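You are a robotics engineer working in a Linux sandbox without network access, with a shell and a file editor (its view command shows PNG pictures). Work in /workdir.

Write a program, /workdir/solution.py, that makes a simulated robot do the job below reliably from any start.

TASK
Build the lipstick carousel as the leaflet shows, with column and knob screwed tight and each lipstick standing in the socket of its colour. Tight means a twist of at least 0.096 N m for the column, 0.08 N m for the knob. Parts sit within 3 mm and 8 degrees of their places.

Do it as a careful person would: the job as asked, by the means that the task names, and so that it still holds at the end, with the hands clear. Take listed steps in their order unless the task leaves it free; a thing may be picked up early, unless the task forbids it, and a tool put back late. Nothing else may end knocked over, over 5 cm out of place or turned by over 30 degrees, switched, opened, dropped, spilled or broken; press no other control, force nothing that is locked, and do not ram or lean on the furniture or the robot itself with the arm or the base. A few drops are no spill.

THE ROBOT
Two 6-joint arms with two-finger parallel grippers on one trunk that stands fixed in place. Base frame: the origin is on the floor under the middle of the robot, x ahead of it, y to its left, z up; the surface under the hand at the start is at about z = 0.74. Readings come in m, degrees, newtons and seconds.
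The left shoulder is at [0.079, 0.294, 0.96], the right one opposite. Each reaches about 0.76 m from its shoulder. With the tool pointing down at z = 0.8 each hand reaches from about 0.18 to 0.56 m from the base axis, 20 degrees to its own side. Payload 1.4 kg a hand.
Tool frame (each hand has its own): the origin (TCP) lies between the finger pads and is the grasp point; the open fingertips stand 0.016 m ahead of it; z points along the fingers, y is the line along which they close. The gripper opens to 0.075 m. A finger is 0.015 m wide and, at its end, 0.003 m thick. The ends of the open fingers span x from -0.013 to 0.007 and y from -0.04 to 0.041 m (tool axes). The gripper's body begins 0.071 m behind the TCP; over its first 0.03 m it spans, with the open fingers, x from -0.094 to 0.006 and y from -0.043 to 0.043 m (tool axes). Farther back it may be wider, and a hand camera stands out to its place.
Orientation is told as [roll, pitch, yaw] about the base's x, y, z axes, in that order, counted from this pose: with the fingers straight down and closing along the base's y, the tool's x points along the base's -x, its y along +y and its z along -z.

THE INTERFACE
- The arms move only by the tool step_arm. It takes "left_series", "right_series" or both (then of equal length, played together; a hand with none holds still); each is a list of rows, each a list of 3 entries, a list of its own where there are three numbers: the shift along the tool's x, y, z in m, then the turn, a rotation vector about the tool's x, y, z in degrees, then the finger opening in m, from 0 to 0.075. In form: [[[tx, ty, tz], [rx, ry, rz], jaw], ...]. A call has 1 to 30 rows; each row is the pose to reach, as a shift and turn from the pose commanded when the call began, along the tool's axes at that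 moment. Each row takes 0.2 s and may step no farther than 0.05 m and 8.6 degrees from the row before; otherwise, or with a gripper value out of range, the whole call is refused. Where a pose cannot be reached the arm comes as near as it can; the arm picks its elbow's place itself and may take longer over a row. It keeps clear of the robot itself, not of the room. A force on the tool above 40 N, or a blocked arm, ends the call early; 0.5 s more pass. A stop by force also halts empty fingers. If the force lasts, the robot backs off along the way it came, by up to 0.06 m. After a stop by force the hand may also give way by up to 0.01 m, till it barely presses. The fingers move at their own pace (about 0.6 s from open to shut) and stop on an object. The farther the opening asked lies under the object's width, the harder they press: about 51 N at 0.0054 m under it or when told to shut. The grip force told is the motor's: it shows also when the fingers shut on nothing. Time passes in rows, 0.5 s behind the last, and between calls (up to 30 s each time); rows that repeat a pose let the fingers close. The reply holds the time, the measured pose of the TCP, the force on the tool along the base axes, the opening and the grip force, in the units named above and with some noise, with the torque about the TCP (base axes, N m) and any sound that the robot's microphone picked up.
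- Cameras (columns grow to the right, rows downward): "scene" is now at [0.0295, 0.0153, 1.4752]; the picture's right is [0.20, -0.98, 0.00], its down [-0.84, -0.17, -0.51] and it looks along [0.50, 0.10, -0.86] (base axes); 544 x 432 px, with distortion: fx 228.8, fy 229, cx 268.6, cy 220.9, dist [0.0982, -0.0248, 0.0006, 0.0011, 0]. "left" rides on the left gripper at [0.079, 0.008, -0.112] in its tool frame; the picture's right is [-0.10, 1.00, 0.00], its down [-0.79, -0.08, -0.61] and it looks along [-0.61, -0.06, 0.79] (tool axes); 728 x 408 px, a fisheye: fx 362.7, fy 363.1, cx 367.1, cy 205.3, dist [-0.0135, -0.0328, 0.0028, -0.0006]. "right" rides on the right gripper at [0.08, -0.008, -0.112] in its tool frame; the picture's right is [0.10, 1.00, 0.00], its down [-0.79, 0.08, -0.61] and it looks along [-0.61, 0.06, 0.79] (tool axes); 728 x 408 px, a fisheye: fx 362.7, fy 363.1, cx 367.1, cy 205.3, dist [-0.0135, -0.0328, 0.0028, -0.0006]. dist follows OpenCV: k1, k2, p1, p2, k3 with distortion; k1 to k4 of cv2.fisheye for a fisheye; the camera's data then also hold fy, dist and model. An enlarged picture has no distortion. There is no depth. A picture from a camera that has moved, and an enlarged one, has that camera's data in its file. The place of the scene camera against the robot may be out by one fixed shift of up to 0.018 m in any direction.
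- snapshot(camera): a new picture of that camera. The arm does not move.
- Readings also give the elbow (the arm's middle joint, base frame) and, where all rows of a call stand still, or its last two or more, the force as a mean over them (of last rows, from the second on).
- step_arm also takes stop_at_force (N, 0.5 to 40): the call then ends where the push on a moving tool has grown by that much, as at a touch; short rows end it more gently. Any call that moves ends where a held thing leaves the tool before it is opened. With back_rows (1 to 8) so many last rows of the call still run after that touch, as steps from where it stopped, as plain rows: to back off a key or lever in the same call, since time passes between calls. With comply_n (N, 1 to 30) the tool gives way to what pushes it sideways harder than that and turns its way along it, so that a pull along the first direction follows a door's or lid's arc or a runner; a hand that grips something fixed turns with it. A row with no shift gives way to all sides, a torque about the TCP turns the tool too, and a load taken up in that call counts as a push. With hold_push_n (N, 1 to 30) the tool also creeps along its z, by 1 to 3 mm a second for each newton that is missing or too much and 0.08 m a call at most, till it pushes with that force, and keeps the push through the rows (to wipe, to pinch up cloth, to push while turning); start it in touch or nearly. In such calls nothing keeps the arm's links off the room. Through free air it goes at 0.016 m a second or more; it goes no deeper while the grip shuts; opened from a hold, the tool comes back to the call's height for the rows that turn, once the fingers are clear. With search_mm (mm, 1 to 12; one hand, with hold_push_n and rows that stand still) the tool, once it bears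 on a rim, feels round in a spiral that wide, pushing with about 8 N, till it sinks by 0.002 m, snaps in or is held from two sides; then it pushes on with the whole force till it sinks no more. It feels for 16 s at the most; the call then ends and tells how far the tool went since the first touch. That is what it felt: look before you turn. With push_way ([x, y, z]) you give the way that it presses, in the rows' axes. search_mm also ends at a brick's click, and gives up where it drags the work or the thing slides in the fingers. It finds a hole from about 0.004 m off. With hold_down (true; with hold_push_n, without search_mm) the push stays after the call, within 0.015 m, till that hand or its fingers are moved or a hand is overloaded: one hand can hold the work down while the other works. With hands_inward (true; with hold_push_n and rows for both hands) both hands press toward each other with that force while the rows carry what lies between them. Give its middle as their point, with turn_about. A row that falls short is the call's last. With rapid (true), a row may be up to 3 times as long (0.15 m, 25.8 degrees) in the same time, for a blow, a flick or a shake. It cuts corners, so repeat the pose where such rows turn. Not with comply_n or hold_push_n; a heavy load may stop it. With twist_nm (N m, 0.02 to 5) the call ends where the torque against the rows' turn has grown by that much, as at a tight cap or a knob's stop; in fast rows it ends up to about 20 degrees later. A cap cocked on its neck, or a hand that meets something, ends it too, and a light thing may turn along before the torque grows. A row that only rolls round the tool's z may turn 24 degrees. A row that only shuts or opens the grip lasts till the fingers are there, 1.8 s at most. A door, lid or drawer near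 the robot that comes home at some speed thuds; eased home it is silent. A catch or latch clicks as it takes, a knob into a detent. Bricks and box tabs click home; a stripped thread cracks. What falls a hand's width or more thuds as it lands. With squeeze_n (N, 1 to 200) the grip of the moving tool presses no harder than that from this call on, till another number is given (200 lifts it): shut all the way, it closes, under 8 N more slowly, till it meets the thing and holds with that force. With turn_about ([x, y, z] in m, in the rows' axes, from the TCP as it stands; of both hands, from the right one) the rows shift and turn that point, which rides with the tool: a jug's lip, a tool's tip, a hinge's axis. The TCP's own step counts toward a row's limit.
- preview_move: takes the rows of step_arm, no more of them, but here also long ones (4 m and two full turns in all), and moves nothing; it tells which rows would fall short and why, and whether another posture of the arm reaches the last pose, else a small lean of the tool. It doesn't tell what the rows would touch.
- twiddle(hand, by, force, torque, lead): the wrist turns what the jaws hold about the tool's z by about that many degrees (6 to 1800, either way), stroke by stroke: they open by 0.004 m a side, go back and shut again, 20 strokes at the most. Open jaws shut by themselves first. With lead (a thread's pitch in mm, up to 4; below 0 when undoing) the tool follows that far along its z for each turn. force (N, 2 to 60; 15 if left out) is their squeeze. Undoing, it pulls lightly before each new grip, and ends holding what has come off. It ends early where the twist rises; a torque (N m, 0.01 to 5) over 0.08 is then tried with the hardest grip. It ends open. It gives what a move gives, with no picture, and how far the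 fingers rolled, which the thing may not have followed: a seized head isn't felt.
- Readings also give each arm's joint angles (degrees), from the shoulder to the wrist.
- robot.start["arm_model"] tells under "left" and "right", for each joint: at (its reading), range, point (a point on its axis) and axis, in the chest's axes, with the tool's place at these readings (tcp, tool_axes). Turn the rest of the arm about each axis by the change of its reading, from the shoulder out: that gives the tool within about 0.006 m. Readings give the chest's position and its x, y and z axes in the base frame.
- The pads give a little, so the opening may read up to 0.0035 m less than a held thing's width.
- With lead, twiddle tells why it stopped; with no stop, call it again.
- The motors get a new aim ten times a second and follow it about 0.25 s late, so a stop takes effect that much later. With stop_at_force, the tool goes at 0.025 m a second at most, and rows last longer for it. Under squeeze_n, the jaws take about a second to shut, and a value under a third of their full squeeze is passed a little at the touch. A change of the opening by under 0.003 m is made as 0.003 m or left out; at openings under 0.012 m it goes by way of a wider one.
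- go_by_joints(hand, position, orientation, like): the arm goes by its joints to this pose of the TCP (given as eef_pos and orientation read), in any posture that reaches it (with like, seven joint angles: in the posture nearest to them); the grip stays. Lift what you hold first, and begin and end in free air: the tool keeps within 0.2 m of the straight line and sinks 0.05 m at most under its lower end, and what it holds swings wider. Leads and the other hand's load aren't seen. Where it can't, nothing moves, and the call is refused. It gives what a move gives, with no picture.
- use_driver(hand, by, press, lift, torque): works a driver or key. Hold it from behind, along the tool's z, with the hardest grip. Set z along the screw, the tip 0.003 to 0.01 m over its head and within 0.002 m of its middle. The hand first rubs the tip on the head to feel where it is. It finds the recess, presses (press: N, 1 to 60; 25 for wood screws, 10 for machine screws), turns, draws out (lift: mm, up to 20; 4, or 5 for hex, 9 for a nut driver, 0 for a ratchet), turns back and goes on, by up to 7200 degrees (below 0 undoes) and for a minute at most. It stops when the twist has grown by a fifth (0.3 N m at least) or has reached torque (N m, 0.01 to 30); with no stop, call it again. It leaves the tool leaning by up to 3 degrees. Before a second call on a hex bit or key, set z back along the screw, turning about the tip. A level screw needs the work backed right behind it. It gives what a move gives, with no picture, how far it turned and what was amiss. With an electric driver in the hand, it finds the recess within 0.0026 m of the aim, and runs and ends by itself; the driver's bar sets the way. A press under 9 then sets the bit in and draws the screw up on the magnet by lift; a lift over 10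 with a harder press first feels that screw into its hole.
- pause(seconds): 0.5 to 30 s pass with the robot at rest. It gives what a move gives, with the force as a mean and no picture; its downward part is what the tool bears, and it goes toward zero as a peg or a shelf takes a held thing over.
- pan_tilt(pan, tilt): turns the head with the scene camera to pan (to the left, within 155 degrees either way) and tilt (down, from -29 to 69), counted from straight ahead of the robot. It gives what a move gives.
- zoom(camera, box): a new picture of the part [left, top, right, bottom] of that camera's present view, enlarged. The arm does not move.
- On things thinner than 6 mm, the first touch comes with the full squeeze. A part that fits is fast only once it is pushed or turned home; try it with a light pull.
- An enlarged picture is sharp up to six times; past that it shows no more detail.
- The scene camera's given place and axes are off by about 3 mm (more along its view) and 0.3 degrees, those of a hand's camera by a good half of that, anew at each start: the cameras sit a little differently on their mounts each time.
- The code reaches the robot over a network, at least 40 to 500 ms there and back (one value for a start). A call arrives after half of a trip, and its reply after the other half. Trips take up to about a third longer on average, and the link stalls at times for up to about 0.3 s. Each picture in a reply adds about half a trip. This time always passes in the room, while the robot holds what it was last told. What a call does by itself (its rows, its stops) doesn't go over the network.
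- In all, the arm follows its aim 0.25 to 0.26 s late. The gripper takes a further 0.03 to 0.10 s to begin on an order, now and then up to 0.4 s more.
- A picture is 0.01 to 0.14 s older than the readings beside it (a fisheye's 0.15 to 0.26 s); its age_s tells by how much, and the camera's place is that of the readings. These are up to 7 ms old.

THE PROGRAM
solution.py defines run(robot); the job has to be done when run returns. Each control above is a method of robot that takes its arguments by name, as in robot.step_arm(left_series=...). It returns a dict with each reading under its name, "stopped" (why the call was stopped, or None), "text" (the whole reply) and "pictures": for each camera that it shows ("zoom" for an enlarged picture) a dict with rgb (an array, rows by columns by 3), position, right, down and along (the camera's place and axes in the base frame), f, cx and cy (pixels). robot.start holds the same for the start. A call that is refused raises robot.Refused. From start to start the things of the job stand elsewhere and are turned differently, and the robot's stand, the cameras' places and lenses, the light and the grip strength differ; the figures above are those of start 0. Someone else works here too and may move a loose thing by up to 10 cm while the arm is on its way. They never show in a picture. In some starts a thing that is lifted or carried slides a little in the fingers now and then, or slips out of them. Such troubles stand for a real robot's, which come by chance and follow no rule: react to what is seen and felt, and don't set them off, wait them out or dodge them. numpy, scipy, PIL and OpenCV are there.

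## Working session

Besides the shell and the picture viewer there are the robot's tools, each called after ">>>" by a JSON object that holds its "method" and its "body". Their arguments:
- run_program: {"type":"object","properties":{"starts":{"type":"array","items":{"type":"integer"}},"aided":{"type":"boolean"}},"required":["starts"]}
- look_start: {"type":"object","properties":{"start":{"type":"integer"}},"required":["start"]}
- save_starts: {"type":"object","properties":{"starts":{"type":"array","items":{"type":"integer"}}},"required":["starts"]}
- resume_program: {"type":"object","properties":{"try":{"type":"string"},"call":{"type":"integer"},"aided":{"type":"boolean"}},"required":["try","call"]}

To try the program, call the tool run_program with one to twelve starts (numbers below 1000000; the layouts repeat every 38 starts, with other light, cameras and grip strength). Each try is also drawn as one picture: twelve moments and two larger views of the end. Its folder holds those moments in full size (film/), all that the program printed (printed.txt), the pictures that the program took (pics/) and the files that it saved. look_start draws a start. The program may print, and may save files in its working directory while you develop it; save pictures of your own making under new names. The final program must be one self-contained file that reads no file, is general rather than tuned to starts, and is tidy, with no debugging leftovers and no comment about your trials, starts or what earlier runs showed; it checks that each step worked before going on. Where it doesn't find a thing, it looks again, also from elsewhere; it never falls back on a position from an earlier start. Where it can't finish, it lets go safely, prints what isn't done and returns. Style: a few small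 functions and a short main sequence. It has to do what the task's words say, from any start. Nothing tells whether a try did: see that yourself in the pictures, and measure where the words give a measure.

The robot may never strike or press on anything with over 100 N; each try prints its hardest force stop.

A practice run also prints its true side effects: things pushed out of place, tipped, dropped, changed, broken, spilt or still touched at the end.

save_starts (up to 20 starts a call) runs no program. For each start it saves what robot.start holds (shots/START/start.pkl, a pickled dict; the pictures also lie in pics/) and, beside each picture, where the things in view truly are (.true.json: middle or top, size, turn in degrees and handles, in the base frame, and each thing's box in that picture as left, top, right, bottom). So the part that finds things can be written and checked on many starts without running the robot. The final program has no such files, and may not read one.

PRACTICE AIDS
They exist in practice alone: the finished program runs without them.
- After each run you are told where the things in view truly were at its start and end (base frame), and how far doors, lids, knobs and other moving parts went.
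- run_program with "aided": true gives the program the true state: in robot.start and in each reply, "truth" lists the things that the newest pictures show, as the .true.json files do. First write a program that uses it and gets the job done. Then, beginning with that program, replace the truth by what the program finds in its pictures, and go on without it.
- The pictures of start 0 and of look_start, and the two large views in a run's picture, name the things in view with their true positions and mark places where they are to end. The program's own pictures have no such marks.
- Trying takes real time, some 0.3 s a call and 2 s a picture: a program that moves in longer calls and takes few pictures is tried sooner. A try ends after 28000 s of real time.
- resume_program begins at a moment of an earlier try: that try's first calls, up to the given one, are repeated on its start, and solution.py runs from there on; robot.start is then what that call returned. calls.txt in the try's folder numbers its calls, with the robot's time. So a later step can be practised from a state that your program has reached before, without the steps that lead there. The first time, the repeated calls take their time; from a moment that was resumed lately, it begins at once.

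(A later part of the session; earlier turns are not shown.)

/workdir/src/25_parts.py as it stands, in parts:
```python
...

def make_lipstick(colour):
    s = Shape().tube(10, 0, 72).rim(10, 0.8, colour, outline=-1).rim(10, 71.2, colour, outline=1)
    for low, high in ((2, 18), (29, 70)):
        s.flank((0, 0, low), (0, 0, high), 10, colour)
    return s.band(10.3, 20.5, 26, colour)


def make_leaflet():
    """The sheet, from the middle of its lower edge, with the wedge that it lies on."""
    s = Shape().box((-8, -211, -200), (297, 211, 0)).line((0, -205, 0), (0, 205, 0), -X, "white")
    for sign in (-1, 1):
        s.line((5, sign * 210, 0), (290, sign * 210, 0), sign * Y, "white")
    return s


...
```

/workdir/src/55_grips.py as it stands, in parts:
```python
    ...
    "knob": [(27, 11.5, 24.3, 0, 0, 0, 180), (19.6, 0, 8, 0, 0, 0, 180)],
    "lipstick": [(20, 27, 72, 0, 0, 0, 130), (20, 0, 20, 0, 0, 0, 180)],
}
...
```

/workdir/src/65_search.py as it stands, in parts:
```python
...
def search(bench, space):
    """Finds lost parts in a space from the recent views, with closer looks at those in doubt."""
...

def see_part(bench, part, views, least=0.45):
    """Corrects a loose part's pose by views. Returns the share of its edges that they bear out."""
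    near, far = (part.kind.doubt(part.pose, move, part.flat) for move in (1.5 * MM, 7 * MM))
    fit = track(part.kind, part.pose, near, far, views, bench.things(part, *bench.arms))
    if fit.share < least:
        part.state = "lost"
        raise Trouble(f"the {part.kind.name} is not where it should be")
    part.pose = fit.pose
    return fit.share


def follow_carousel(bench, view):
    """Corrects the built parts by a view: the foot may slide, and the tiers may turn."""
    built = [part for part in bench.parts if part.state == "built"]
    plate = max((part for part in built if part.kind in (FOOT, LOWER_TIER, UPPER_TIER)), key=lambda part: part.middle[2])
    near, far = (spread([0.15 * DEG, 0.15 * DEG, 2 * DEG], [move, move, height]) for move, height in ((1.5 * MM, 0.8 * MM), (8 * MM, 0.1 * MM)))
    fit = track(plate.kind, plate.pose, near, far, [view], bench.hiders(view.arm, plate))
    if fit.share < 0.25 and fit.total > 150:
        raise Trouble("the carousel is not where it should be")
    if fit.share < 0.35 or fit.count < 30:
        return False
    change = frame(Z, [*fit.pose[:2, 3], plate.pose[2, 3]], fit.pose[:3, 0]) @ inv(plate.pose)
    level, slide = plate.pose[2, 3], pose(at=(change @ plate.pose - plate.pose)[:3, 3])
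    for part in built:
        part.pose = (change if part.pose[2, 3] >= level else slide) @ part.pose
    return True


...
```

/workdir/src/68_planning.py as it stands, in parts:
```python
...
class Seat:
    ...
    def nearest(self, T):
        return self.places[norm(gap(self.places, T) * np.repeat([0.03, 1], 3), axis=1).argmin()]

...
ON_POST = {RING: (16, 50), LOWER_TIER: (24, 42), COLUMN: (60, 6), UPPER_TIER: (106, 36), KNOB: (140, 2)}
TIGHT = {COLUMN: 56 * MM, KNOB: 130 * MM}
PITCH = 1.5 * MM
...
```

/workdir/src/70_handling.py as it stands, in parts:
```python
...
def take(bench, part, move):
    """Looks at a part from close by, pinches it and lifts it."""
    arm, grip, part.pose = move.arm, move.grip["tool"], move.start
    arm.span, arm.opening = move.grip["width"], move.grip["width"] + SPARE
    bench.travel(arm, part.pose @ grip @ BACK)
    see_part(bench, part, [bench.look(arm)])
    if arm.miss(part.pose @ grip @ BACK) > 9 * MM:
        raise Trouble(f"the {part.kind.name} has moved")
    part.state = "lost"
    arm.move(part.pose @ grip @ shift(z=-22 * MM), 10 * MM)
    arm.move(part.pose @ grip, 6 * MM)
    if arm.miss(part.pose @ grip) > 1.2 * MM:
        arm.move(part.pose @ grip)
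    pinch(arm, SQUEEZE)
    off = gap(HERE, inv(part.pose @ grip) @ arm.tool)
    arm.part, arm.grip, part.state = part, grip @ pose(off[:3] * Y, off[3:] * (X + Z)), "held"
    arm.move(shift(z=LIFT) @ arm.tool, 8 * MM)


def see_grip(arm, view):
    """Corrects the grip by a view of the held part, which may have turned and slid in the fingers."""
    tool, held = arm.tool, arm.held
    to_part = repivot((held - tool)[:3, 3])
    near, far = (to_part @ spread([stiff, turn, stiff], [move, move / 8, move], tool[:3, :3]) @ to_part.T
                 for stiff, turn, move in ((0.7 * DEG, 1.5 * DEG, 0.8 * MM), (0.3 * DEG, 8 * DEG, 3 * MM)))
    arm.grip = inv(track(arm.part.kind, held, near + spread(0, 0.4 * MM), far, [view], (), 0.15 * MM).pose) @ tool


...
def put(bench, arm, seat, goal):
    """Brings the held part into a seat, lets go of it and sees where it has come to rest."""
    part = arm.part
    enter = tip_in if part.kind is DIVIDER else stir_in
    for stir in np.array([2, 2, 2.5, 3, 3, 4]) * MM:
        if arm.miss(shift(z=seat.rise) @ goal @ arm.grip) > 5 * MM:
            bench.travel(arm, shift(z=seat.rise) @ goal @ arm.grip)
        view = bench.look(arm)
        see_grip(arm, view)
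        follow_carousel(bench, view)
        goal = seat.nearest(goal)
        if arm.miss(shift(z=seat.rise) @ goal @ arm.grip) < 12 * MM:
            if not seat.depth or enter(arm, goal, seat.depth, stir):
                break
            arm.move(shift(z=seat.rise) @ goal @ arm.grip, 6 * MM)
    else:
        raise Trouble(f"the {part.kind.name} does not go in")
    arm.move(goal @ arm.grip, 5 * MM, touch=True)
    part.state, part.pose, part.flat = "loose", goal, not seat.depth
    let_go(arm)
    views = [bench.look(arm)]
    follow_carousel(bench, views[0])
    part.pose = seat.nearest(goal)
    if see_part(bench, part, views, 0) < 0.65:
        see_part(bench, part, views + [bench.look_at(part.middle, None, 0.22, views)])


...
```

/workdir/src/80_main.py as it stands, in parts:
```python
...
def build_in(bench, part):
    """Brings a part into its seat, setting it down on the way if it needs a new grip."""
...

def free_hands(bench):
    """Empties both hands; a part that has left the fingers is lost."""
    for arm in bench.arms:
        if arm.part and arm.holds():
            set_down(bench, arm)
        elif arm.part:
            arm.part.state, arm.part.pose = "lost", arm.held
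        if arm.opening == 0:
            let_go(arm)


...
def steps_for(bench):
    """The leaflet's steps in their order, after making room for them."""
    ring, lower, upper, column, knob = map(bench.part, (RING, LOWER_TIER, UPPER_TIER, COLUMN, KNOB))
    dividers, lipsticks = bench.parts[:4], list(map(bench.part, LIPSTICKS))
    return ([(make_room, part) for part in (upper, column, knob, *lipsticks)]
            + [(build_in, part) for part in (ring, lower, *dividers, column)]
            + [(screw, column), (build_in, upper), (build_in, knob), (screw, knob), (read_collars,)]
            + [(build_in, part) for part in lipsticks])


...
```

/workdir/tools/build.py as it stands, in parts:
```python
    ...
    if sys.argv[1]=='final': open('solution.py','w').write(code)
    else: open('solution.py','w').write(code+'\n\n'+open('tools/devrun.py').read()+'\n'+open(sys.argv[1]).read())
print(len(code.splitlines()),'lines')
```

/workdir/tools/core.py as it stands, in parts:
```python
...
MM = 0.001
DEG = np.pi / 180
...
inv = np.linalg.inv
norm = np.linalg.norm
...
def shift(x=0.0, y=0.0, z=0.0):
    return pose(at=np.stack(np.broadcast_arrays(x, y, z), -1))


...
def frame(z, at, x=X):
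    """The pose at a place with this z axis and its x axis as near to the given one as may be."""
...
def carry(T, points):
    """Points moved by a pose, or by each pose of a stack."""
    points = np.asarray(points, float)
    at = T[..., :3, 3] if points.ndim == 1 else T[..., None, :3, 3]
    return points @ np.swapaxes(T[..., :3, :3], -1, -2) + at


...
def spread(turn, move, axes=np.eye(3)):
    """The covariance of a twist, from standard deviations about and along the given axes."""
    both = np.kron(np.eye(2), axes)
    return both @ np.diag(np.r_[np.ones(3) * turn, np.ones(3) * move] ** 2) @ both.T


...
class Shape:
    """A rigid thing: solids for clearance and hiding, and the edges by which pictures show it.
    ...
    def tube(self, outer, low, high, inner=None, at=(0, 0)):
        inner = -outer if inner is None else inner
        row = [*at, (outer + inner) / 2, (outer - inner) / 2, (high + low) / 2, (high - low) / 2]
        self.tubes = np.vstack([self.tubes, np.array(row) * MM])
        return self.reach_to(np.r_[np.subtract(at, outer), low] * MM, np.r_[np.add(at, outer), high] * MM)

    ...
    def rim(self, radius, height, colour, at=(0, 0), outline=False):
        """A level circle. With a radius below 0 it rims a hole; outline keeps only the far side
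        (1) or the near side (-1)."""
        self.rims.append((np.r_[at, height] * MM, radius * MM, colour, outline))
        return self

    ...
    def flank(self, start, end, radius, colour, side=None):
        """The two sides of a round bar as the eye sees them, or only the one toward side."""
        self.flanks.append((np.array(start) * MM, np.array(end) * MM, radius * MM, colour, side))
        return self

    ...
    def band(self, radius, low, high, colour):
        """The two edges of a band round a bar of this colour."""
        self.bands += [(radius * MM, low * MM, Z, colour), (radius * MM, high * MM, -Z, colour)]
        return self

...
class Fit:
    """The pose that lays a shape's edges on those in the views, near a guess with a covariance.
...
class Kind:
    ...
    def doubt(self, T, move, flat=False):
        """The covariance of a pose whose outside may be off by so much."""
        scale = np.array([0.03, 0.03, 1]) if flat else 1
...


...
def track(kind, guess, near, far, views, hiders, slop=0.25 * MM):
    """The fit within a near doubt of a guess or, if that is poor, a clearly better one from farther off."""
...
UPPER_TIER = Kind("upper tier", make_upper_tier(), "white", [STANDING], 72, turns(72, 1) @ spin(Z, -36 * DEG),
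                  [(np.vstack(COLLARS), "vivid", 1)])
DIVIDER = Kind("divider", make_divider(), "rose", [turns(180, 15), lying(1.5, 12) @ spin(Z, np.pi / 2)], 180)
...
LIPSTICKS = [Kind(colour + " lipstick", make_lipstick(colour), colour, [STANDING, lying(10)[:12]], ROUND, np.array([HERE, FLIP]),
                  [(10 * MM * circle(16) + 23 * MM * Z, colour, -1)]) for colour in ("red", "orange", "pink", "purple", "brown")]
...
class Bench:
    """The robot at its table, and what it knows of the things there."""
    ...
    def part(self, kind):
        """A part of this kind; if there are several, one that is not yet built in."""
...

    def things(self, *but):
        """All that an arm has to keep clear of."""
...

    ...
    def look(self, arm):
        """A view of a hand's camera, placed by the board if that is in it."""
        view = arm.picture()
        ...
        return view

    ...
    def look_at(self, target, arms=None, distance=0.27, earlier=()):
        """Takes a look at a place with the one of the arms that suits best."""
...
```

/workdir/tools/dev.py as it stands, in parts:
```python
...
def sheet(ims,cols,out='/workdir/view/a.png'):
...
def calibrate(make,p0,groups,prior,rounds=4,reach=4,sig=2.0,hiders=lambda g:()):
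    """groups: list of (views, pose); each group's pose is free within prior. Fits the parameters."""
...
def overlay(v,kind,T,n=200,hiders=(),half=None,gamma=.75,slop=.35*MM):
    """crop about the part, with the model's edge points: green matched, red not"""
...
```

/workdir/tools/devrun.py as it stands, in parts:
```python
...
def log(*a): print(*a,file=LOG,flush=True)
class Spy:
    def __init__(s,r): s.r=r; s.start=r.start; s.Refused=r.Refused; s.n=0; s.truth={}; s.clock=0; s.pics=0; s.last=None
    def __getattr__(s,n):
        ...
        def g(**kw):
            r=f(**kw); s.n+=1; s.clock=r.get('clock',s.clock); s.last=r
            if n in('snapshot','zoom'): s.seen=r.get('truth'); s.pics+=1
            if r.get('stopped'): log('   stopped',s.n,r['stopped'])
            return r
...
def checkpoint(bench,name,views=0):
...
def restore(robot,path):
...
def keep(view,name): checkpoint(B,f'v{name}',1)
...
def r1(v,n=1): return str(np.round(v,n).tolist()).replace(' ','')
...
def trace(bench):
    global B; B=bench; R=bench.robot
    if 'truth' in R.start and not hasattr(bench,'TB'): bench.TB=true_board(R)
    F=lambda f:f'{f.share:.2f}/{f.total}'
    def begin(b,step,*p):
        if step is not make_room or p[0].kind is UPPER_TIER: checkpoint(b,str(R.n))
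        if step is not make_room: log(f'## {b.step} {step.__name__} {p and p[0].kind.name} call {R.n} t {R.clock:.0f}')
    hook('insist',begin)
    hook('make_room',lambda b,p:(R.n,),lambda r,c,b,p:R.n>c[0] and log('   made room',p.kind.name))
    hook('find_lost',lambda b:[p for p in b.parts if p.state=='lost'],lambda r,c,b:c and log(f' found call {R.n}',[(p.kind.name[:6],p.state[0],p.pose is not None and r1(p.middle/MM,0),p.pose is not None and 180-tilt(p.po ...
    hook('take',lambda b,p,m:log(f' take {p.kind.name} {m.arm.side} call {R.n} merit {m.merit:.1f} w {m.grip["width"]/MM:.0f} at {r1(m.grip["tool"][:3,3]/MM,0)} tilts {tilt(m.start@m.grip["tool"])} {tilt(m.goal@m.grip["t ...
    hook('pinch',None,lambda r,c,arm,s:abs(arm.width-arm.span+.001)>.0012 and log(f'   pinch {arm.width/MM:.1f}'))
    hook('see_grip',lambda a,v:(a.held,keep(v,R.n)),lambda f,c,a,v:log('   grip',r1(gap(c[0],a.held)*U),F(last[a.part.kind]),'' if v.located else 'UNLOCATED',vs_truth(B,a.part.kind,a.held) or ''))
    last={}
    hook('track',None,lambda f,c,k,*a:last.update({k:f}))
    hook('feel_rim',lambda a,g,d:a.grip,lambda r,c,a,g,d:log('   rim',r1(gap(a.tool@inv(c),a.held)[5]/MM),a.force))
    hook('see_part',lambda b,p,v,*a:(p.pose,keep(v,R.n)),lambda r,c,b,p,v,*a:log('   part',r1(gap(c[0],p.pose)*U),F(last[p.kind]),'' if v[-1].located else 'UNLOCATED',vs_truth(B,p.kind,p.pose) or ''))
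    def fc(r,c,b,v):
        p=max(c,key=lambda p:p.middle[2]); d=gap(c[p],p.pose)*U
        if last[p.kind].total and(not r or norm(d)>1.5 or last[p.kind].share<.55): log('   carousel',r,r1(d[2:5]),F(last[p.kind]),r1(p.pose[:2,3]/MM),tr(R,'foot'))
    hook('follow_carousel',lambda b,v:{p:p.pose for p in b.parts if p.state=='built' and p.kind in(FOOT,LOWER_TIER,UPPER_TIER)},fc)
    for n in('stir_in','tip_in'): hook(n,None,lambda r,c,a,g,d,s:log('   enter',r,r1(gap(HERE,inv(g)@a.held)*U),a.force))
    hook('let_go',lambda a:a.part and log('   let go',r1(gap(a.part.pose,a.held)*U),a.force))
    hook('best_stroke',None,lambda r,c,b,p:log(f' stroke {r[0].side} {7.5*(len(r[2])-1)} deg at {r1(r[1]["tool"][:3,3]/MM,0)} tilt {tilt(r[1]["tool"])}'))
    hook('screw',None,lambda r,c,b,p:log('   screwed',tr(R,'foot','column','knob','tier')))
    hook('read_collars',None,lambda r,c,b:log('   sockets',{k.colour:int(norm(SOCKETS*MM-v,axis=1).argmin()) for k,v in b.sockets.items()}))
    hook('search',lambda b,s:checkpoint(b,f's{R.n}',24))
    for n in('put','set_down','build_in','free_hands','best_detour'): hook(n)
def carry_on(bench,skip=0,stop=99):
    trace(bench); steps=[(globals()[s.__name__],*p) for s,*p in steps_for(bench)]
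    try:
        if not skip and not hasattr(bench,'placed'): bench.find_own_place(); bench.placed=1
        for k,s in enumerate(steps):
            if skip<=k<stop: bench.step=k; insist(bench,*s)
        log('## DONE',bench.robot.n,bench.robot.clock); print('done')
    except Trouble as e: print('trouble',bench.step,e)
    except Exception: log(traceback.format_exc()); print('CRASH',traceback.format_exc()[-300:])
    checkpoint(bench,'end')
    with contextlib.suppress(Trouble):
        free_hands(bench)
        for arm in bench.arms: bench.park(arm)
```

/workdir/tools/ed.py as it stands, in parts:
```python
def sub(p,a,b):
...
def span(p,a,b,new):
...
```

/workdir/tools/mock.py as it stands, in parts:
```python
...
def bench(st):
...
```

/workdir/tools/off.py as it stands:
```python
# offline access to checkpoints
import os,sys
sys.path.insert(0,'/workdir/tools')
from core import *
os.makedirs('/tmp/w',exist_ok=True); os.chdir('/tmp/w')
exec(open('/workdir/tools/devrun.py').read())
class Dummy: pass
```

```bash
cd /workdir && cut -c1-230 runs/024_start16/log.txt
```

```text
## 17 build_in knob call 280 t 0
 take knob left call 280 merit -3.8 w 27 at [-2.0,0.0,7.0] tilts 25 65 from [-143.0,-170.0,16.0] to [-164.0,360.0,2.0] 90
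   part [-0.0,-0.0,-0.0,-0.3,-0.5,0.0] 0.82/95  ([-0.1, -0.3, 0.8], 179.9, 180)
   grip [-0.0,-0.1,-0.2,-0.4,-0.1,1.5] 0.77/90  ([-1.7, 1.7, -1.0], 89.7, 90)
   carousel True [1.2,-0.8,-1.5] 0.74/88 [0.0,-1.1] l foot[1.0,1.0,33.0]y-92t0
   let go [0.3,-0.3,-0.3,0.7,1.5,-1.7] [0.3 0.8 1.3]
   carousel True [0.2,0.7,-0.6] 0.54/85 [0.7,-1.7] l foot[1.0,1.0,33.0]y-92t0
   part [-0.4,0.2,1.3,-0.1,0.9,-1.2] 0.85/96 UNLOCATED ([-3.1, 2.2, -1.3], 90.3, 90)
 take knob left call 295 merit -0.9 w 27 at [-9.0,0.0,17.0] tilts 17 73 from [-164.0,361.0,1.0] to [1.0,-2.0,140.0] 0
   part [0.0,-0.0,-1.1,2.1,-1.0,-0.0] 0.52/82  ([-1.0, 0.9, -1.3], 90.2, 90)
   grip [-0.3,0.7,-0.1,-0.0,-0.4,0.2] 0.72/71 UNLOCATED ([1.9, -1.2, -0.9], 1.5, 1)
   carousel True [-1.4,-0.1,1.4] 0.53/306 [0.5,-0.2] l foot[1.0,1.0,33.0]y-92t0
   rim 1.7 [-1.8  0.5  1.4]
   enter True [0.1,-0.5,0.6,1.3,0.4,1.0] [-1.4  0.3 -0.2]
   let go [0.1,-0.4,0.6,1.2,0.5,1.1] [ 1.2  0.  -1.9]
   part [0.2,-1.6,-0.0,0.9,-0.6,-0.8] 0.75/71 UNLOCATED ([0.2, -1.2, -1.3], 1.6, 0)
## 18 screw knob call 319 t 766
 stroke left 142.5 deg at [-5.0,0.0,18.0] tilt 24
   stopped 415 stopped in row 6 (left hand): the torque grew by the amount asked; the commanded pose is now the measured one
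   stopped 420 stopped in row 3 (left hand): the torque grew by the amount asked; the commanded pose is now the measured one
   screwed r tier[1.0,0.0,39.0]y-156t0 r tier[1.0,1.0,118.0]y-142t0 column[1.0,1.0,99.0]y-137t0 knob[1.0,1.0,145.0]y146t0 l foot[1.0,1.0,33.0]y-92t0
## 19 read_collars () call 425 t 1077
   sockets {'red': 4, 'orange': 0, 'pink': 1, 'purple': 2, 'brown': 3}
## 20 build_in red lipstick call 429 t 1086
 take red lipstick right call 429 merit -0.6 w 20 at [-7.0,0.0,46.0] tilts 43 43 from [-30.0,-385.0,0.0] to [-25.0,35.0,111.0] 0
   part [-0.0,-0.0,-0.0,0.2,-2.7,-0.0] 0.91/76  ([0.3, -2.7, 0.3], 0.1, 0)
   grip [0.4,-0.6,-0.0,0.7,0.4,-0.3] 0.84/55  ([-0.8, 0.1, 0.1], 0.7, 1)
   enter True [0.1,-0.1,-0.5,-0.8,-2.5,9.0] [-3.  -4.3 -1.3]
   let go [0.2,-0.1,-0.3,-0.0,-0.2,-1.3] [2.6 2.7 2.2]
   part [-1.4,0.6,-0.0,0.5,-0.3,-0.4] 0.78/58  ([0.3, 0.9, -0.4], 1.5, 0)
## 21 build_in orange lipstick call 450 t 1136
 take orange lipstick left call 450 merit -0.1 w 20 at [-2.0,0.0,60.0] tilts 14 14 from [13.0,211.0,1.0] to [-39.0,-14.0,111.0] 0
   part [-0.0,0.0,-0.0,0.6,0.4,-0.0] 0.82/77  ([0.3, 0.2, 1.0], 0.1, 0)
   grip [0.5,0.5,0.0,-0.3,0.5,-0.0] 0.78/63  ([-0.8, 0.8, 1.7], 0.5, 0)
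   enter True [0.1,-0.3,0.5,0.2,1.0,12.6] [-2.5  0.7 -1. ]
   let go [-0.0,-0.3,0.4,0.6,-0.5,1.2] [-3.5  1.2 -0.4]
   part [4.6,3.9,11.5,-4.8,4.9,0.9] 0.68/78  ([-3.4, 4.3, 0.7], 6.0, 0)
 take orange lipstick left call 468 merit -0.1 w 20 at [-3.0,0.0,56.0] tilts 15 19 from [-44.0,-9.0,112.0] to [-39.0,-14.0,111.0] 0
   part [-0.5,-0.1,0.1,-0.2,-1.8,-1.0] 0.54/74  ([-3.7, 2.8, -0.2], 5.6, 0)
   grip [-3.1,-1.1,-0.0,1.7,-4.8,1.8] 0.69/52  ([0.2, 0.6, 0.1], 3.4, 4)
   carousel True [-2.1,1.0,0.7] 0.77/241 [1.0,1.5] l foot[1.0,1.0,33.0]y-92t0
   enter True [0.3,0.1,-0.1,0.3,-0.5,9.7] [-0.2  0.5 -0.2]
   let go [0.2,-0.3,-0.0,-0.4,-0.4,-0.4] [0.5 0.7 0.5]
   part [-1.1,-0.2,-0.0,-0.1,-2.1,-1.3] 0.68/68  ([0.2, 0.5, -1.3], 1.1, 0)
## 22 build_in pink lipstick call 485 t 1216
 take pink lipstick right call 485 merit -0.4 w 20 at [-7.0,0.0,49.0] tilts 36 36 from [128.0,-283.0,-11.0] to [1.0,-41.0,111.0] 0
   part [-0.0,0.0,-0.0,-0.2,0.4,-0.0] 0.56/75  ([-0.1, 0.2, 0.7], 0.1, 0)
   grip [-0.8,0.4,-0.0,-0.5,-1.1,-0.5] 0.72/54  ([-1.0, -1.1, 0.6], 1.1, 0)
   enter True [-0.5,-0.1,0.0,-0.5,-0.0,13.4] [-3.3 -3.4 -1.5]
   let go [-0.4,-0.2,0.0,-1.5,-0.4,0.3] [-1.5 -1.6 -0.3]
   part [-2.1,-0.5,-0.0,1.0,-0.9,0.1] 0.54/57  ([1.2, -1.6, 0.0], 2.2, 0)
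   part [-0.2,-0.4,0.0,1.1,1.3,-1.3] 0.51/115  ([2.0, -0.3, -1.3], 2.5, 0)
 take pink lipstick left call 508 merit -0.1 w 20 at [-3.0,0.0,43.0] tilts 17 15 from [4.0,-43.0,110.0] to [1.0,-43.0,111.0] 0
   part [-0.2,-0.5,0.1,-0.1,-1.6,-0.8] 0.74/47  ([1.5, -1.8, -2.1], 2.9, 0)
   grip [0.2,0.9,-0.0,-1.6,0.6,-1.0] 0.57/51  ([0.8, -0.2, -2.3], 0.9, 3)
   carousel True [-0.6,-0.3,1.9] 0.75/168 [0.8,0.8] l foot[1.0,1.0,33.0]y-92t0
   enter True [-0.1,-0.1,0.1,0.7,-1.3,12.0] [ 1.7 -0.6 -0.2]
   let go [-0.2,-0.1,0.2,0.3,-1.1,1.6] [-0.5 -0.5  0. ]
   carousel True [-1.8,-0.3,-0.1] 0.73/167 [0.6,0.6] l foot[1.0,1.0,33.0]y-92t0
   part [-1.2,0.9,-0.0,-0.6,-1.2,-1.5] 0.59/44  ([0.1, -0.8, -1.5], 1.5, 0)
   part [-0.9,-0.8,-0.1,0.5,-0.7,0.3] 0.61/95  ([0.1, -1.0, -1.2], 2.1, 0)
## 23 build_in purple lipstick call 529 t 1317
 take purple lipstick left call 529 merit -1.9 w 20 at [-9.0,0.0,71.0] tilts 55 55 from [95.0,16.0,0.0] to [40.0,-14.0,111.0] 0
   part [0.0,0.0,-0.0,0.2,0.5,-0.0] 0.62/74 UNLOCATED ([0.0, 0.4, 0.2], 0.1, 0)
   grip [0.6,-0.7,-0.0,1.4,1.1,0.2] 0.29/72  ([2.0, 2.5, -1.0], 1.2, 0)
   carousel False [0.0,0.0,0.0] 0.33/8 [0.6,0.6] l foot[1.0,1.0,33.0]y-92t0
   enter True [-0.4,0.5,-0.3,-0.0,-1.3,13.4] [-0.3 -0.9  0.2]
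   let go [-0.6,0.2,-0.4,0.7,-1.0,3.2] [-0.5  0.6 -0.1]
   carousel True [2.0,0.7,-0.5] 0.58/57 [1.3,0.1] l foot[1.0,1.0,33.0]y-92t0
   part [0.7,0.6,0.0,0.1,-0.2,-1.2] 0.33/8  ([1.7, 1.6, -1.2], 0.9, 0)
   part [-1.4,-1.6,0.0,0.2,-3.1,-0.0] 0.63/67  ([0.9, -0.6, -1.2], 1.3, 0)
 take purple lipstick left call 550 merit -0.1 w 20 at [-0.0,0.0,40.0] tilts 19 19 from [42.0,-16.0,110.0] to [41.0,-13.0,111.0] 0
   part [-0.2,0.6,-0.0,0.5,0.5,-0.9] 0.72/78  ([1.9, 0.0, -2.1], 1.0, 0)
   grip [-0.0,0.9,-0.0,0.1,-0.1,0.6] 0.49/55  ([2.3, 0.6, -2.2], 0.7, 1)
   carousel True [-3.9,-0.3,-0.3] 0.61/174 [1.0,-0.2] l foot[1.0,1.0,33.0]y-92t0
   enter True [-0.0,-0.2,0.1,1.6,0.2,13.2] [-1.4  0.3  0.3]
   let go [0.0,-0.1,-0.1,1.2,-1.0,1.2] [ 0.8 -1.   0.4]
   part [-0.5,-0.3,-0.1,1.1,-0.7,-1.0] 0.65/69  ([0.9, 0.3, -1.0], 0.6, 0)
## 24 build_in brown lipstick call 569 t 1409
 take brown lipstick left call 569 merit -0.3 w 20 at [-6.0,0.0,65.0] tilts 29 29 from [66.0,-160.0,0.0] to [28.0,32.0,111.0] 0
 !! see_part call 571: the brown lipstick is not where it should be
 found call 578 [('brown ', 'l', '[66.0,-160.0,36.0]', 0, 1)]
 take brown lipstick left call 578 merit -0.2 w 20 at [-5.0,0.0,65.0] tilts 28 28 from [66.0,-160.0,0.0] to [28.0,32.0,111.0] 0
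 !! see_part call 581: the brown lipstick is not where it should be
 found call 588 [('brown ', 'l', '[67.0,-160.0,36.0]', 0, 1)]
 take brown lipstick left call 588 merit -0.2 w 20 at [-5.0,0.0,65.0] tilts 28 28 from [67.0,-160.0,0.0] to [28.0,32.0,111.0] 0
   part [0.0,-0.0,-0.0,0.4,-0.2,-0.0] 0.58/66  ([1.1, -0.4, 0.1], 0.1, 0)
   grip [0.6,-0.4,0.0,1.1,0.8,0.5] 0.48/63  ([-0.4, 0.1, 0.4], 0.8, 1)
   enter True [-0.1,0.2,-0.1,-0.2,0.1,10.1] [ 2.1 -0.4  1.2]
   let go [-0.1,0.1,-0.2,-0.4,-0.4,-0.4] [1.  0.2 1.7]
   part [0.1,0.6,0.0,0.6,-0.3,-0.9] 0.78/32  ([1.2, 0.0, -0.9], 0.6, 0)
## DONE 606 1523.5
```

View /workdir/runs/024_start16/film.png

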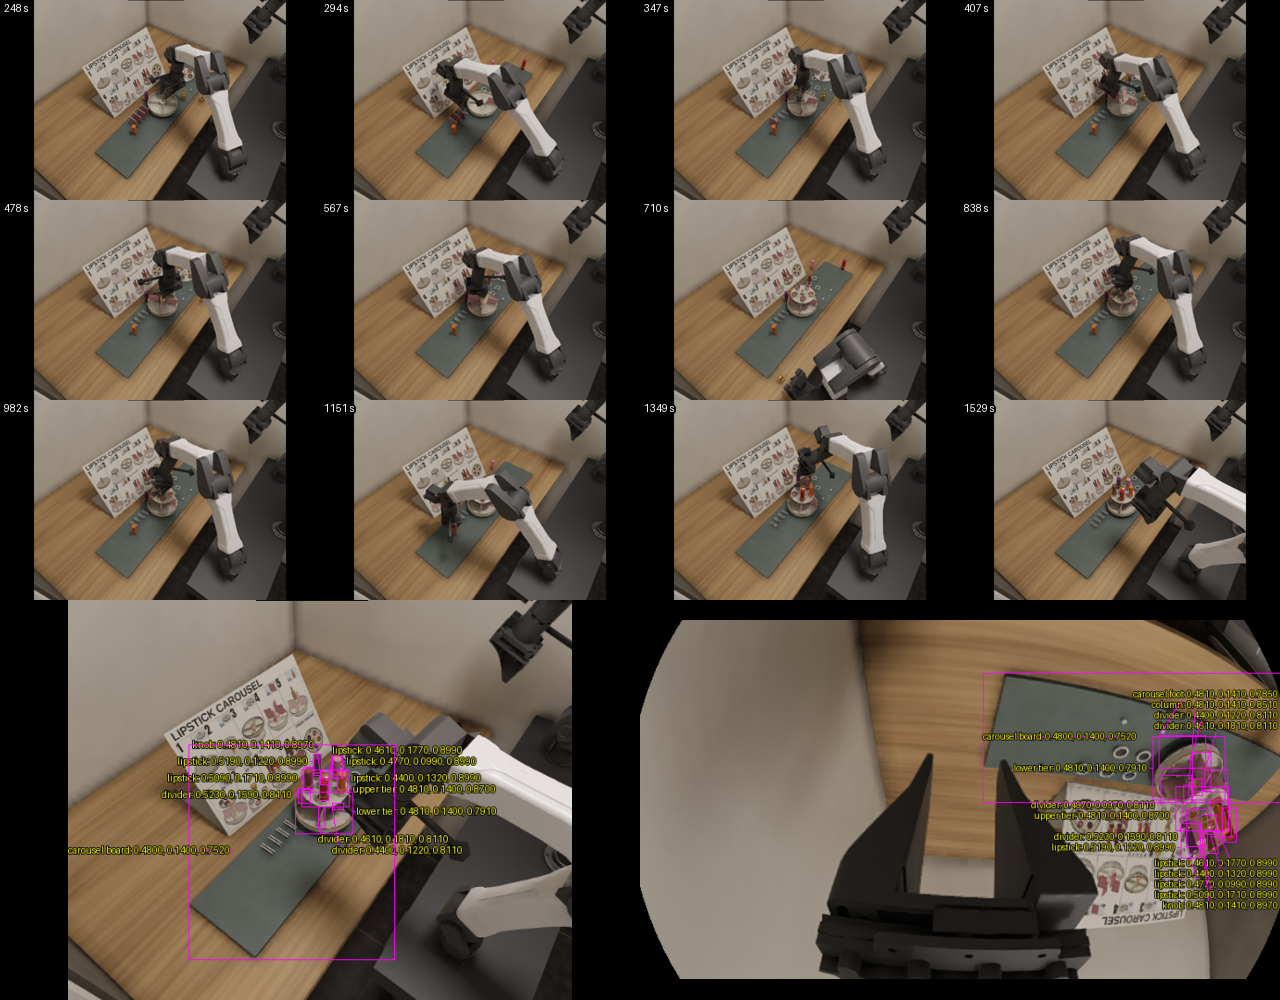

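```bash
cd /workdir && export PYTHONPATH=$PYTHONPATH:/workdir/tools OMP_NUM_THREADS=1; ls runs/024_start16/cp_v* | sed 's/.*cp_v//;s/.pkl//' | tr '\n' ' '; cat > tools/show.py <<'E'
# usage: show.py run n1 n2 ... : overlay of the part that was fitted at these calls
from off import *
import dev,sys
run=sys.argv[1]; ims=[]
for n in sys.argv[2:]:
    b=restore(Dummy(),f'/workdir/runs/{run}/cp_v{n}.pkl'); v=b.views[-1]; a=v.arm
    if a.part: k=a.part.kind; T=a.held; H=(); d=spread(1.5*DEG,.8*MM)
    else:
        p=min((p for p in b.parts if p.state=='loose'),key=lambda p:norm(p.middle-carry(a.tool,[0,0,.05]))); k=p.kind; T=p.pose; H=b.things(p,*b.arms); d=k.doubt(T,1.5*MM,p.flat)
    f=Fit(k.shape,T,d,[v],H,4*MM,slop=.25*MM); print(n,k.name,round(f.share,2),f.total)
    im=dev.overlay(v,k,f.pose,320,H,slop=.25*MM); cv2.putText(im,n,(2,12),0,.5,(0,255,255)); ims.append(im)
dev.sheet(ims,4)
E
python tools/show.py 024_start16 468 487 504 531 539 559 571 581
```

```text
282 290 295 298 305 319 432 440 450 453 459 468 470 477 485 488 495 505 508 510 517 527 529 532 540 548 550 552 559 569 571 581 591 598 606 468 orange lipstick 0.46 65Traceback (most recent call last):
  File "/workdir/tools/show.py", line 6, in <module>
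    b=restore(Dummy(),f'/workdir/runs/{run}/cp_v{n}.pkl'); v=b.views[-1]; a=v.arm
  File "<string>", line 31, in restore
FileNotFoundError: [Errno 2] No such file or directory: '/workdir/runs/024_start16/cp_v487.pkl'
```

```bash
cd /workdir && export PYTHONPATH=$PYTHONPATH:/workdir/tools OMP_NUM_THREADS=1 && python tools/show.py 024_start16 468 488 505 532 540 559 571 598
```

```text
468 orange lipstick 0.46 65
488 pink lipstick 0.56 75
505 pink lipstick 0.54 57
532 purple lipstick 0.62 74
540 purple lipstick 0.34 82
559 purple lipstick 0.75 55
571 brown lipstick 0.45 65
598 brown lipstick 0.49 63
```

View /workdir/view/a.png

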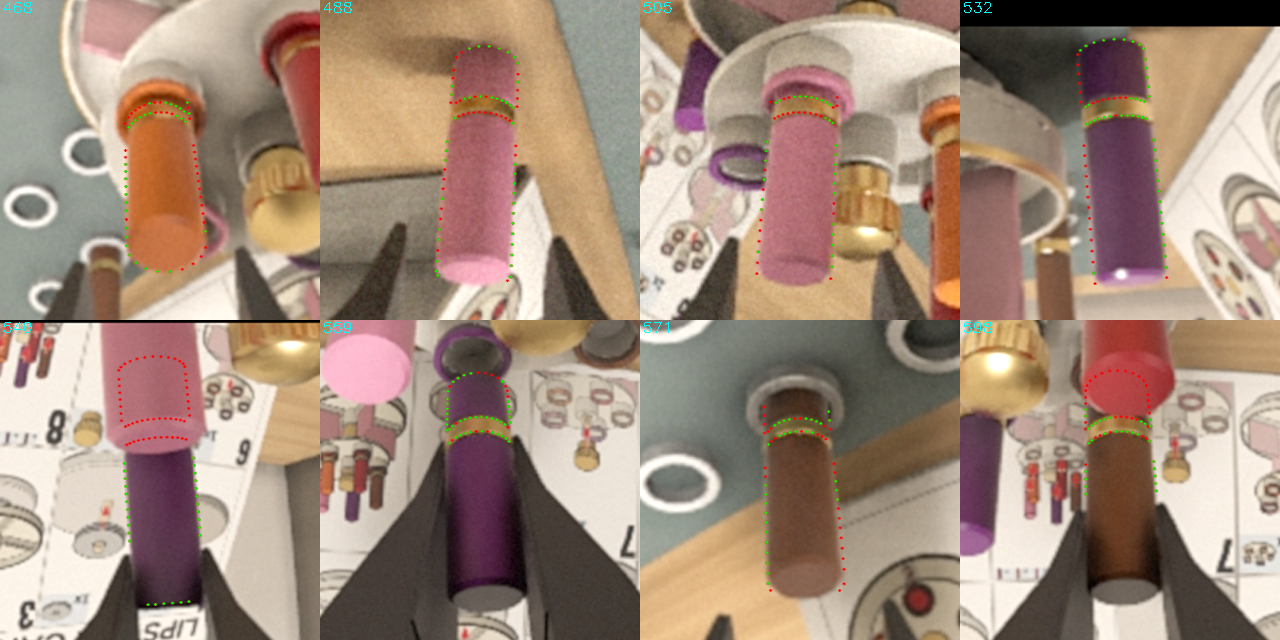

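```bash
cd /workdir && export PYTHONPATH=$PYTHONPATH:/workdir/tools OMP_NUM_THREADS=1 && cat > /tmp/a.py <<'E'
from off import *
import dev,glob,inspect
G={}
for f in sorted(glob.glob('/workdir/runs/024_start16/cp_v*.pkl')):
    n=int(f.split('_v')[1][:-4])
    if n<430: continue
    b=restore(Dummy(),f); v=b.views[-1]; a=v.arm
    p=a.part or min((p for p in b.parts if p.state=='loose'),key=lambda p:norm(p.middle-carry(a.tool,[0,0,.05])))
    c=((a.held if a.part else p.pose)@p.kind.middle)[:3,3]
    o=min((o for o in b.robot.seen if o['name']=='lipstick'),key=lambda o:norm(carry(inv(b.TB),o['centre'])-c))
    if o['tilt']>1: continue
    G.setdefault(p.kind.colour,[]).append(([v],frame(Z,carry(inv(b.TB),o['centre']))@shift(z=-36*MM),b.things(p,*b.arms)))
for colour,g in G.items():
    def mk(rb=10,rc=10,rt=10,zt=71.2,r0=10,z0=.8,rg=10.3,g0=20.5,g1=26):
        s = Shape().tube(9.3, 0, 71).rim(r0, z0, colour, outline=-1).rim(rt, zt, colour, outline=1)
        s.flank((0, 0, 2), (0, 0, 18), rb, colour).flank((0, 0, 29), (0, 0, 70), rc, colour)
        return s.band(rg, g0, g1, colour)
    p0={k:v.default for k,v in inspect.signature(mk).parameters.items()}
    print(colour,len(g),end=' '); dev.calibrate(mk,p0,g,spread(.5*DEG,.7*MM),4,sig=1.0,hiders=lambda g:g[2])
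E
python /tmp/a.py
```

```text
red 3 median miss mm 0.197 share [0.75 0.76 0.87] {'rb': (9.82, 0.13), 'rc': (9.69, 0.09), 'rt': (9.54, 0.53), 'zt': (71.0, 0.4), 'r0': (9.75, 0.32), 'z0': (0.21, 0.49), 'rg': (10.43, 0.58), 'g0': (19.97, 0.46), 'g1': (26.88, 0.44)}
orange 5 median miss mm 0.324 share [0.62 0.73 0.8 ] {'rb': (9.79, 0.2), 'rc': (9.57, 0.08), 'rt': (9.26, 0.31), 'zt': (70.7, 0.49), 'r0': (10.13, 0.33), 'z0': (0.64, 0.72), 'rg': (10.26, 0.32), 'g0': (20.41, 0.57), 'g1': (26.32, 0.56)}
pink 7 median miss mm 0.325 share [0.58 0.65 0.74] {'rb': (9.72, 0.16), 'rc': (9.45, 0.07), 'rt': (9.02, 0.25), 'zt': (71.17, 0.35), 'r0': (9.84, 0.49), 'z0': (0.37, 0.57), 'rg': (9.81, 0.35), 'g0': (19.5, 0.44), 'g1': (27.15, 0.42)}
purple 7 median miss mm 0.151 share [0.58 0.79 0.95] {'rb': (9.51, 0.13), 'rc': (9.55, 0.06), 'rt': (9.54, 0.27), 'zt': (70.66, 0.34), 'r0': (10.1, 0.43), 'z0': (0.64, 0.55), 'rg': (9.82, 0.29), 'g0': (19.58, 0.42), 'g1': (26.1, 0.41)}
brown 5 median miss mm 0.195 share [0.71 0.76 0.85] {'rb': (9.07, 0.2), 'rc': (9.46, 0.07), 'rt': (9.15, 0.25), 'zt': (71.26, 0.39), 'r0': (10.0, 1.0), 'z0': (0.8, 1.0), 'rg': (9.54, 0.39), 'g0': (19.69, 0.53), 'g1': (26.51, 0.51)}
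```

```bash
cd /workdir && export PYTHONPATH=$PYTHONPATH:/workdir/tools OMP_NUM_THREADS=1 && python - <<'E'
from ed import *
span('src/25_parts.py','def make_lipstick','def make_leaflet','''def make_lipstick(colour):
    s = Shape().tube(9.7, 0, 72).rim(9.8, 0.5, colour, outline=-1).rim(9.3, 71, colour, outline=1)
    s.flank((0, 0, 2), (0, 0, 18), 9.7, colour).flank((0, 0, 29), (0, 0, 70), 9.55, colour)
    return s.band(10, 19.8, 26.5, colour)


''')
sub('src/55_grips.py','[(20, 27, 72, 0, 0, 0, 130), (20, 0, 20, 0, 0, 0, 180)]','[(19.4, 27, 72, 0, 0, 0, 130), (19.8, 0, 20, 0, 0, 0, 180)]')
sub('src/68_planning.py','KNOB: 130 * MM}','KNOB: 131 * MM}')
sub('src/70_handling.py','def see_grip(arm, view):','def see_grip(bench, arm, view):')
sub('src/70_handling.py','''    arm.grip = inv(track(arm.part.kind, held, near + spread(0, 0.4 * MM), far, [view], (), 0.15 * MM).pose) @ tool''','''    fit = track(arm.part.kind, held, near + spread(0, 0.4 * MM), far, [view], bench.things(*bench.arms), 0.15 * MM)
    arm.grip = inv(fit.pose) @ tool''')
sub('src/70_handling.py','''        see_grip(arm, view)
        follow_carousel(bench, view)
''','''        follow_carousel(bench, view)
        see_grip(bench, arm, view)
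''')
sub('src/70_handling.py','''    if see_part(bench, part, views, 0) < 0.65:
        see_part(bench, part, views + [bench.look_at(part.middle, None, 0.22, views)])''','''    if see_part(bench, part, views, 0.7 * MM, 0) < 0.65:
        part.pose = seat.nearest(goal)
        see_part(bench, part, views + [bench.look_at(part.middle, None, 0.22, views)], 0.7 * MM)''')
sub('src/70_handling.py','see_part(bench, part, [bench.look(arm)])','see_part(bench, part, [bench.look(arm)], 1.5 * MM)')
sub('src/65_search.py','def see_part(bench, part, views, least=0.45):','def see_part(bench, part, views, doubt, least=0.42):')
sub('src/65_search.py','for move in (1.5 * MM, 7 * MM))','for move in (doubt, 7 * MM))')
sub('src/80_main.py','''def free_hands(''','''def check_all(bench):
    """Looks at the carousel from all round, and puts back what has left its seat."""
    views = []
    for _ in range(4):
        views.append(bench.look_at(bench.part(UPPER_TIER).middle, None, 0.24, views))
        follow_carousel(bench, views[-1])
    for part in bench.parts:
        if part.kind in (DIVIDER, *LIPSTICKS):
            if part.state == "built":
                part.state = "loose"
                see_part(bench, part, views, 0.7 * MM, 0.3)
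            build_in(bench, part)


def free_hands(''')
sub('src/80_main.py','''            + [(build_in, part) for part in lipsticks])''','''            + [(build_in, part) for part in lipsticks] + [(check_all,)])''')
sub('tools/devrun.py',"lambda a,v:(a.held,keep(v,R.n)),lambda f,c,a,v:log(","lambda b,a,v:(a.held,keep(v,R.n)),lambda f,c,b,a,v:log(")
sub('tools/devrun.py',"lambda b,p,v,*a:(p.pose,keep(v,R.n)),lambda r,c,b,p,v,*a:log('   part',","lambda b,p,v,*a:(p.pose,checkpoint(b,f'v{R.n}',len(v))),lambda r,c,b,p,v,*a:log('   part',")
sub('tools/devrun.py',"if n in('snapshot','zoom'): s.seen=r.get('truth'); s.pics+=1","if n in('snapshot','zoom'): s.seen=r.get('truth'); s.pics+=1; s.hist.append(s.seen)")
sub('tools/devrun.py',"s.truth={};","s.hist=[];")
sub('tools/devrun.py',"""        log('## DONE',bench.robot.n,bench.robot.clock); print('done')""","""        log('## DONE',bench.robot.n,bench.robot.clock); print('done',verdict(bench))""")
sub('tools/devrun.py',"def carry_on(","""def verdict(b):
    if not b.robot.seen: return ''
    L=max(b.robot.hist[-4:],key=len); Bi=inv(b.TB); by=lambda n:[(carry(Bi,o['centre'])/MM,o) for o in L if o['name']==n]
    col=by('column')[0][0]; bad=[]
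    for n,r,z,k in(('lower tier',0,39,1),('upper tier',0,118,1),('column',0,99,1),('knob',0,145,1),('divider',45,59,4),('lipstick',42,147,5)):
        if len(by(n))!=k: bad.append(f'{len(by(n))} {n}')
        for c,o in by(n):
            if abs(norm((c-col)[:2])-r)>2 or abs(c[2]-z)>1.2 or o['tilt']>3: bad.append(f"{n} {r1(c-col*[1,1,0],0)} t{o['tilt']}")
    return f"{bad or 'OK'} foot {r1(col[:2],0)}"
def carry_on(""")
E
cat > tools/xall.py <<'E'
def run(robot):
    carry_on(Bench(Spy(robot)))
E
cat > tools/sum.py <<'E'
# compact anomalies of runs: sum.py prefix...
import sys,glob,re,ast
for pre in sys.argv[1:]:
  for d in sorted(glob.glob(f'/workdir/runs/{pre}*')):
    try: L=open(d+'/log.txt').read().splitlines()
    except OSError: continue
    print('==',d.split('/')[-1],L[-1][:40] if L else '', '|', sum(l.startswith(' take') for l in L),'takes', open(d+'/printed.txt').read().strip()[-150:])
    step=''; shown=None; take=''
    for l in L:
        if l.startswith('##'): step=' '.join(l.split()[1:-2]); continue
        if l.startswith(' take'): take=l
        odd=l.startswith(' !!') or 'enter False' in l or 'pinch' in l or 'Error' in l or 'made room' in l or ('stopped' in l and 'torque' not in l) or (l.startswith(' found') and step)
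        m=re.search(r'(grip|part) .*? ([\d.]+)/(\d+).*\((\[.*\]), ([\d.]+), (\d+)\)',l)
        if m:
            e=ast.literal_eval(m[4]); odd|=max(map(abs,e))>2.9 or abs(float(m[5])-int(m[6]))%180>3.5 and abs(abs(float(m[5])-int(m[6]))-180)>3.5 or (float(m[2])<.45 and int(m[3])>20)
        if 'carousel False' in l and not re.search(r'/\d\d? ',l): odd=True
        if odd:
            if shown!=step: print(' #',step); shown=step
            print(re.sub(r'\.0\b','',l.replace('UNLOCATED','U').replace(', ',','))[:170])
E
python tools/build.py tools/xall.py
```

```text
2033 lines
```

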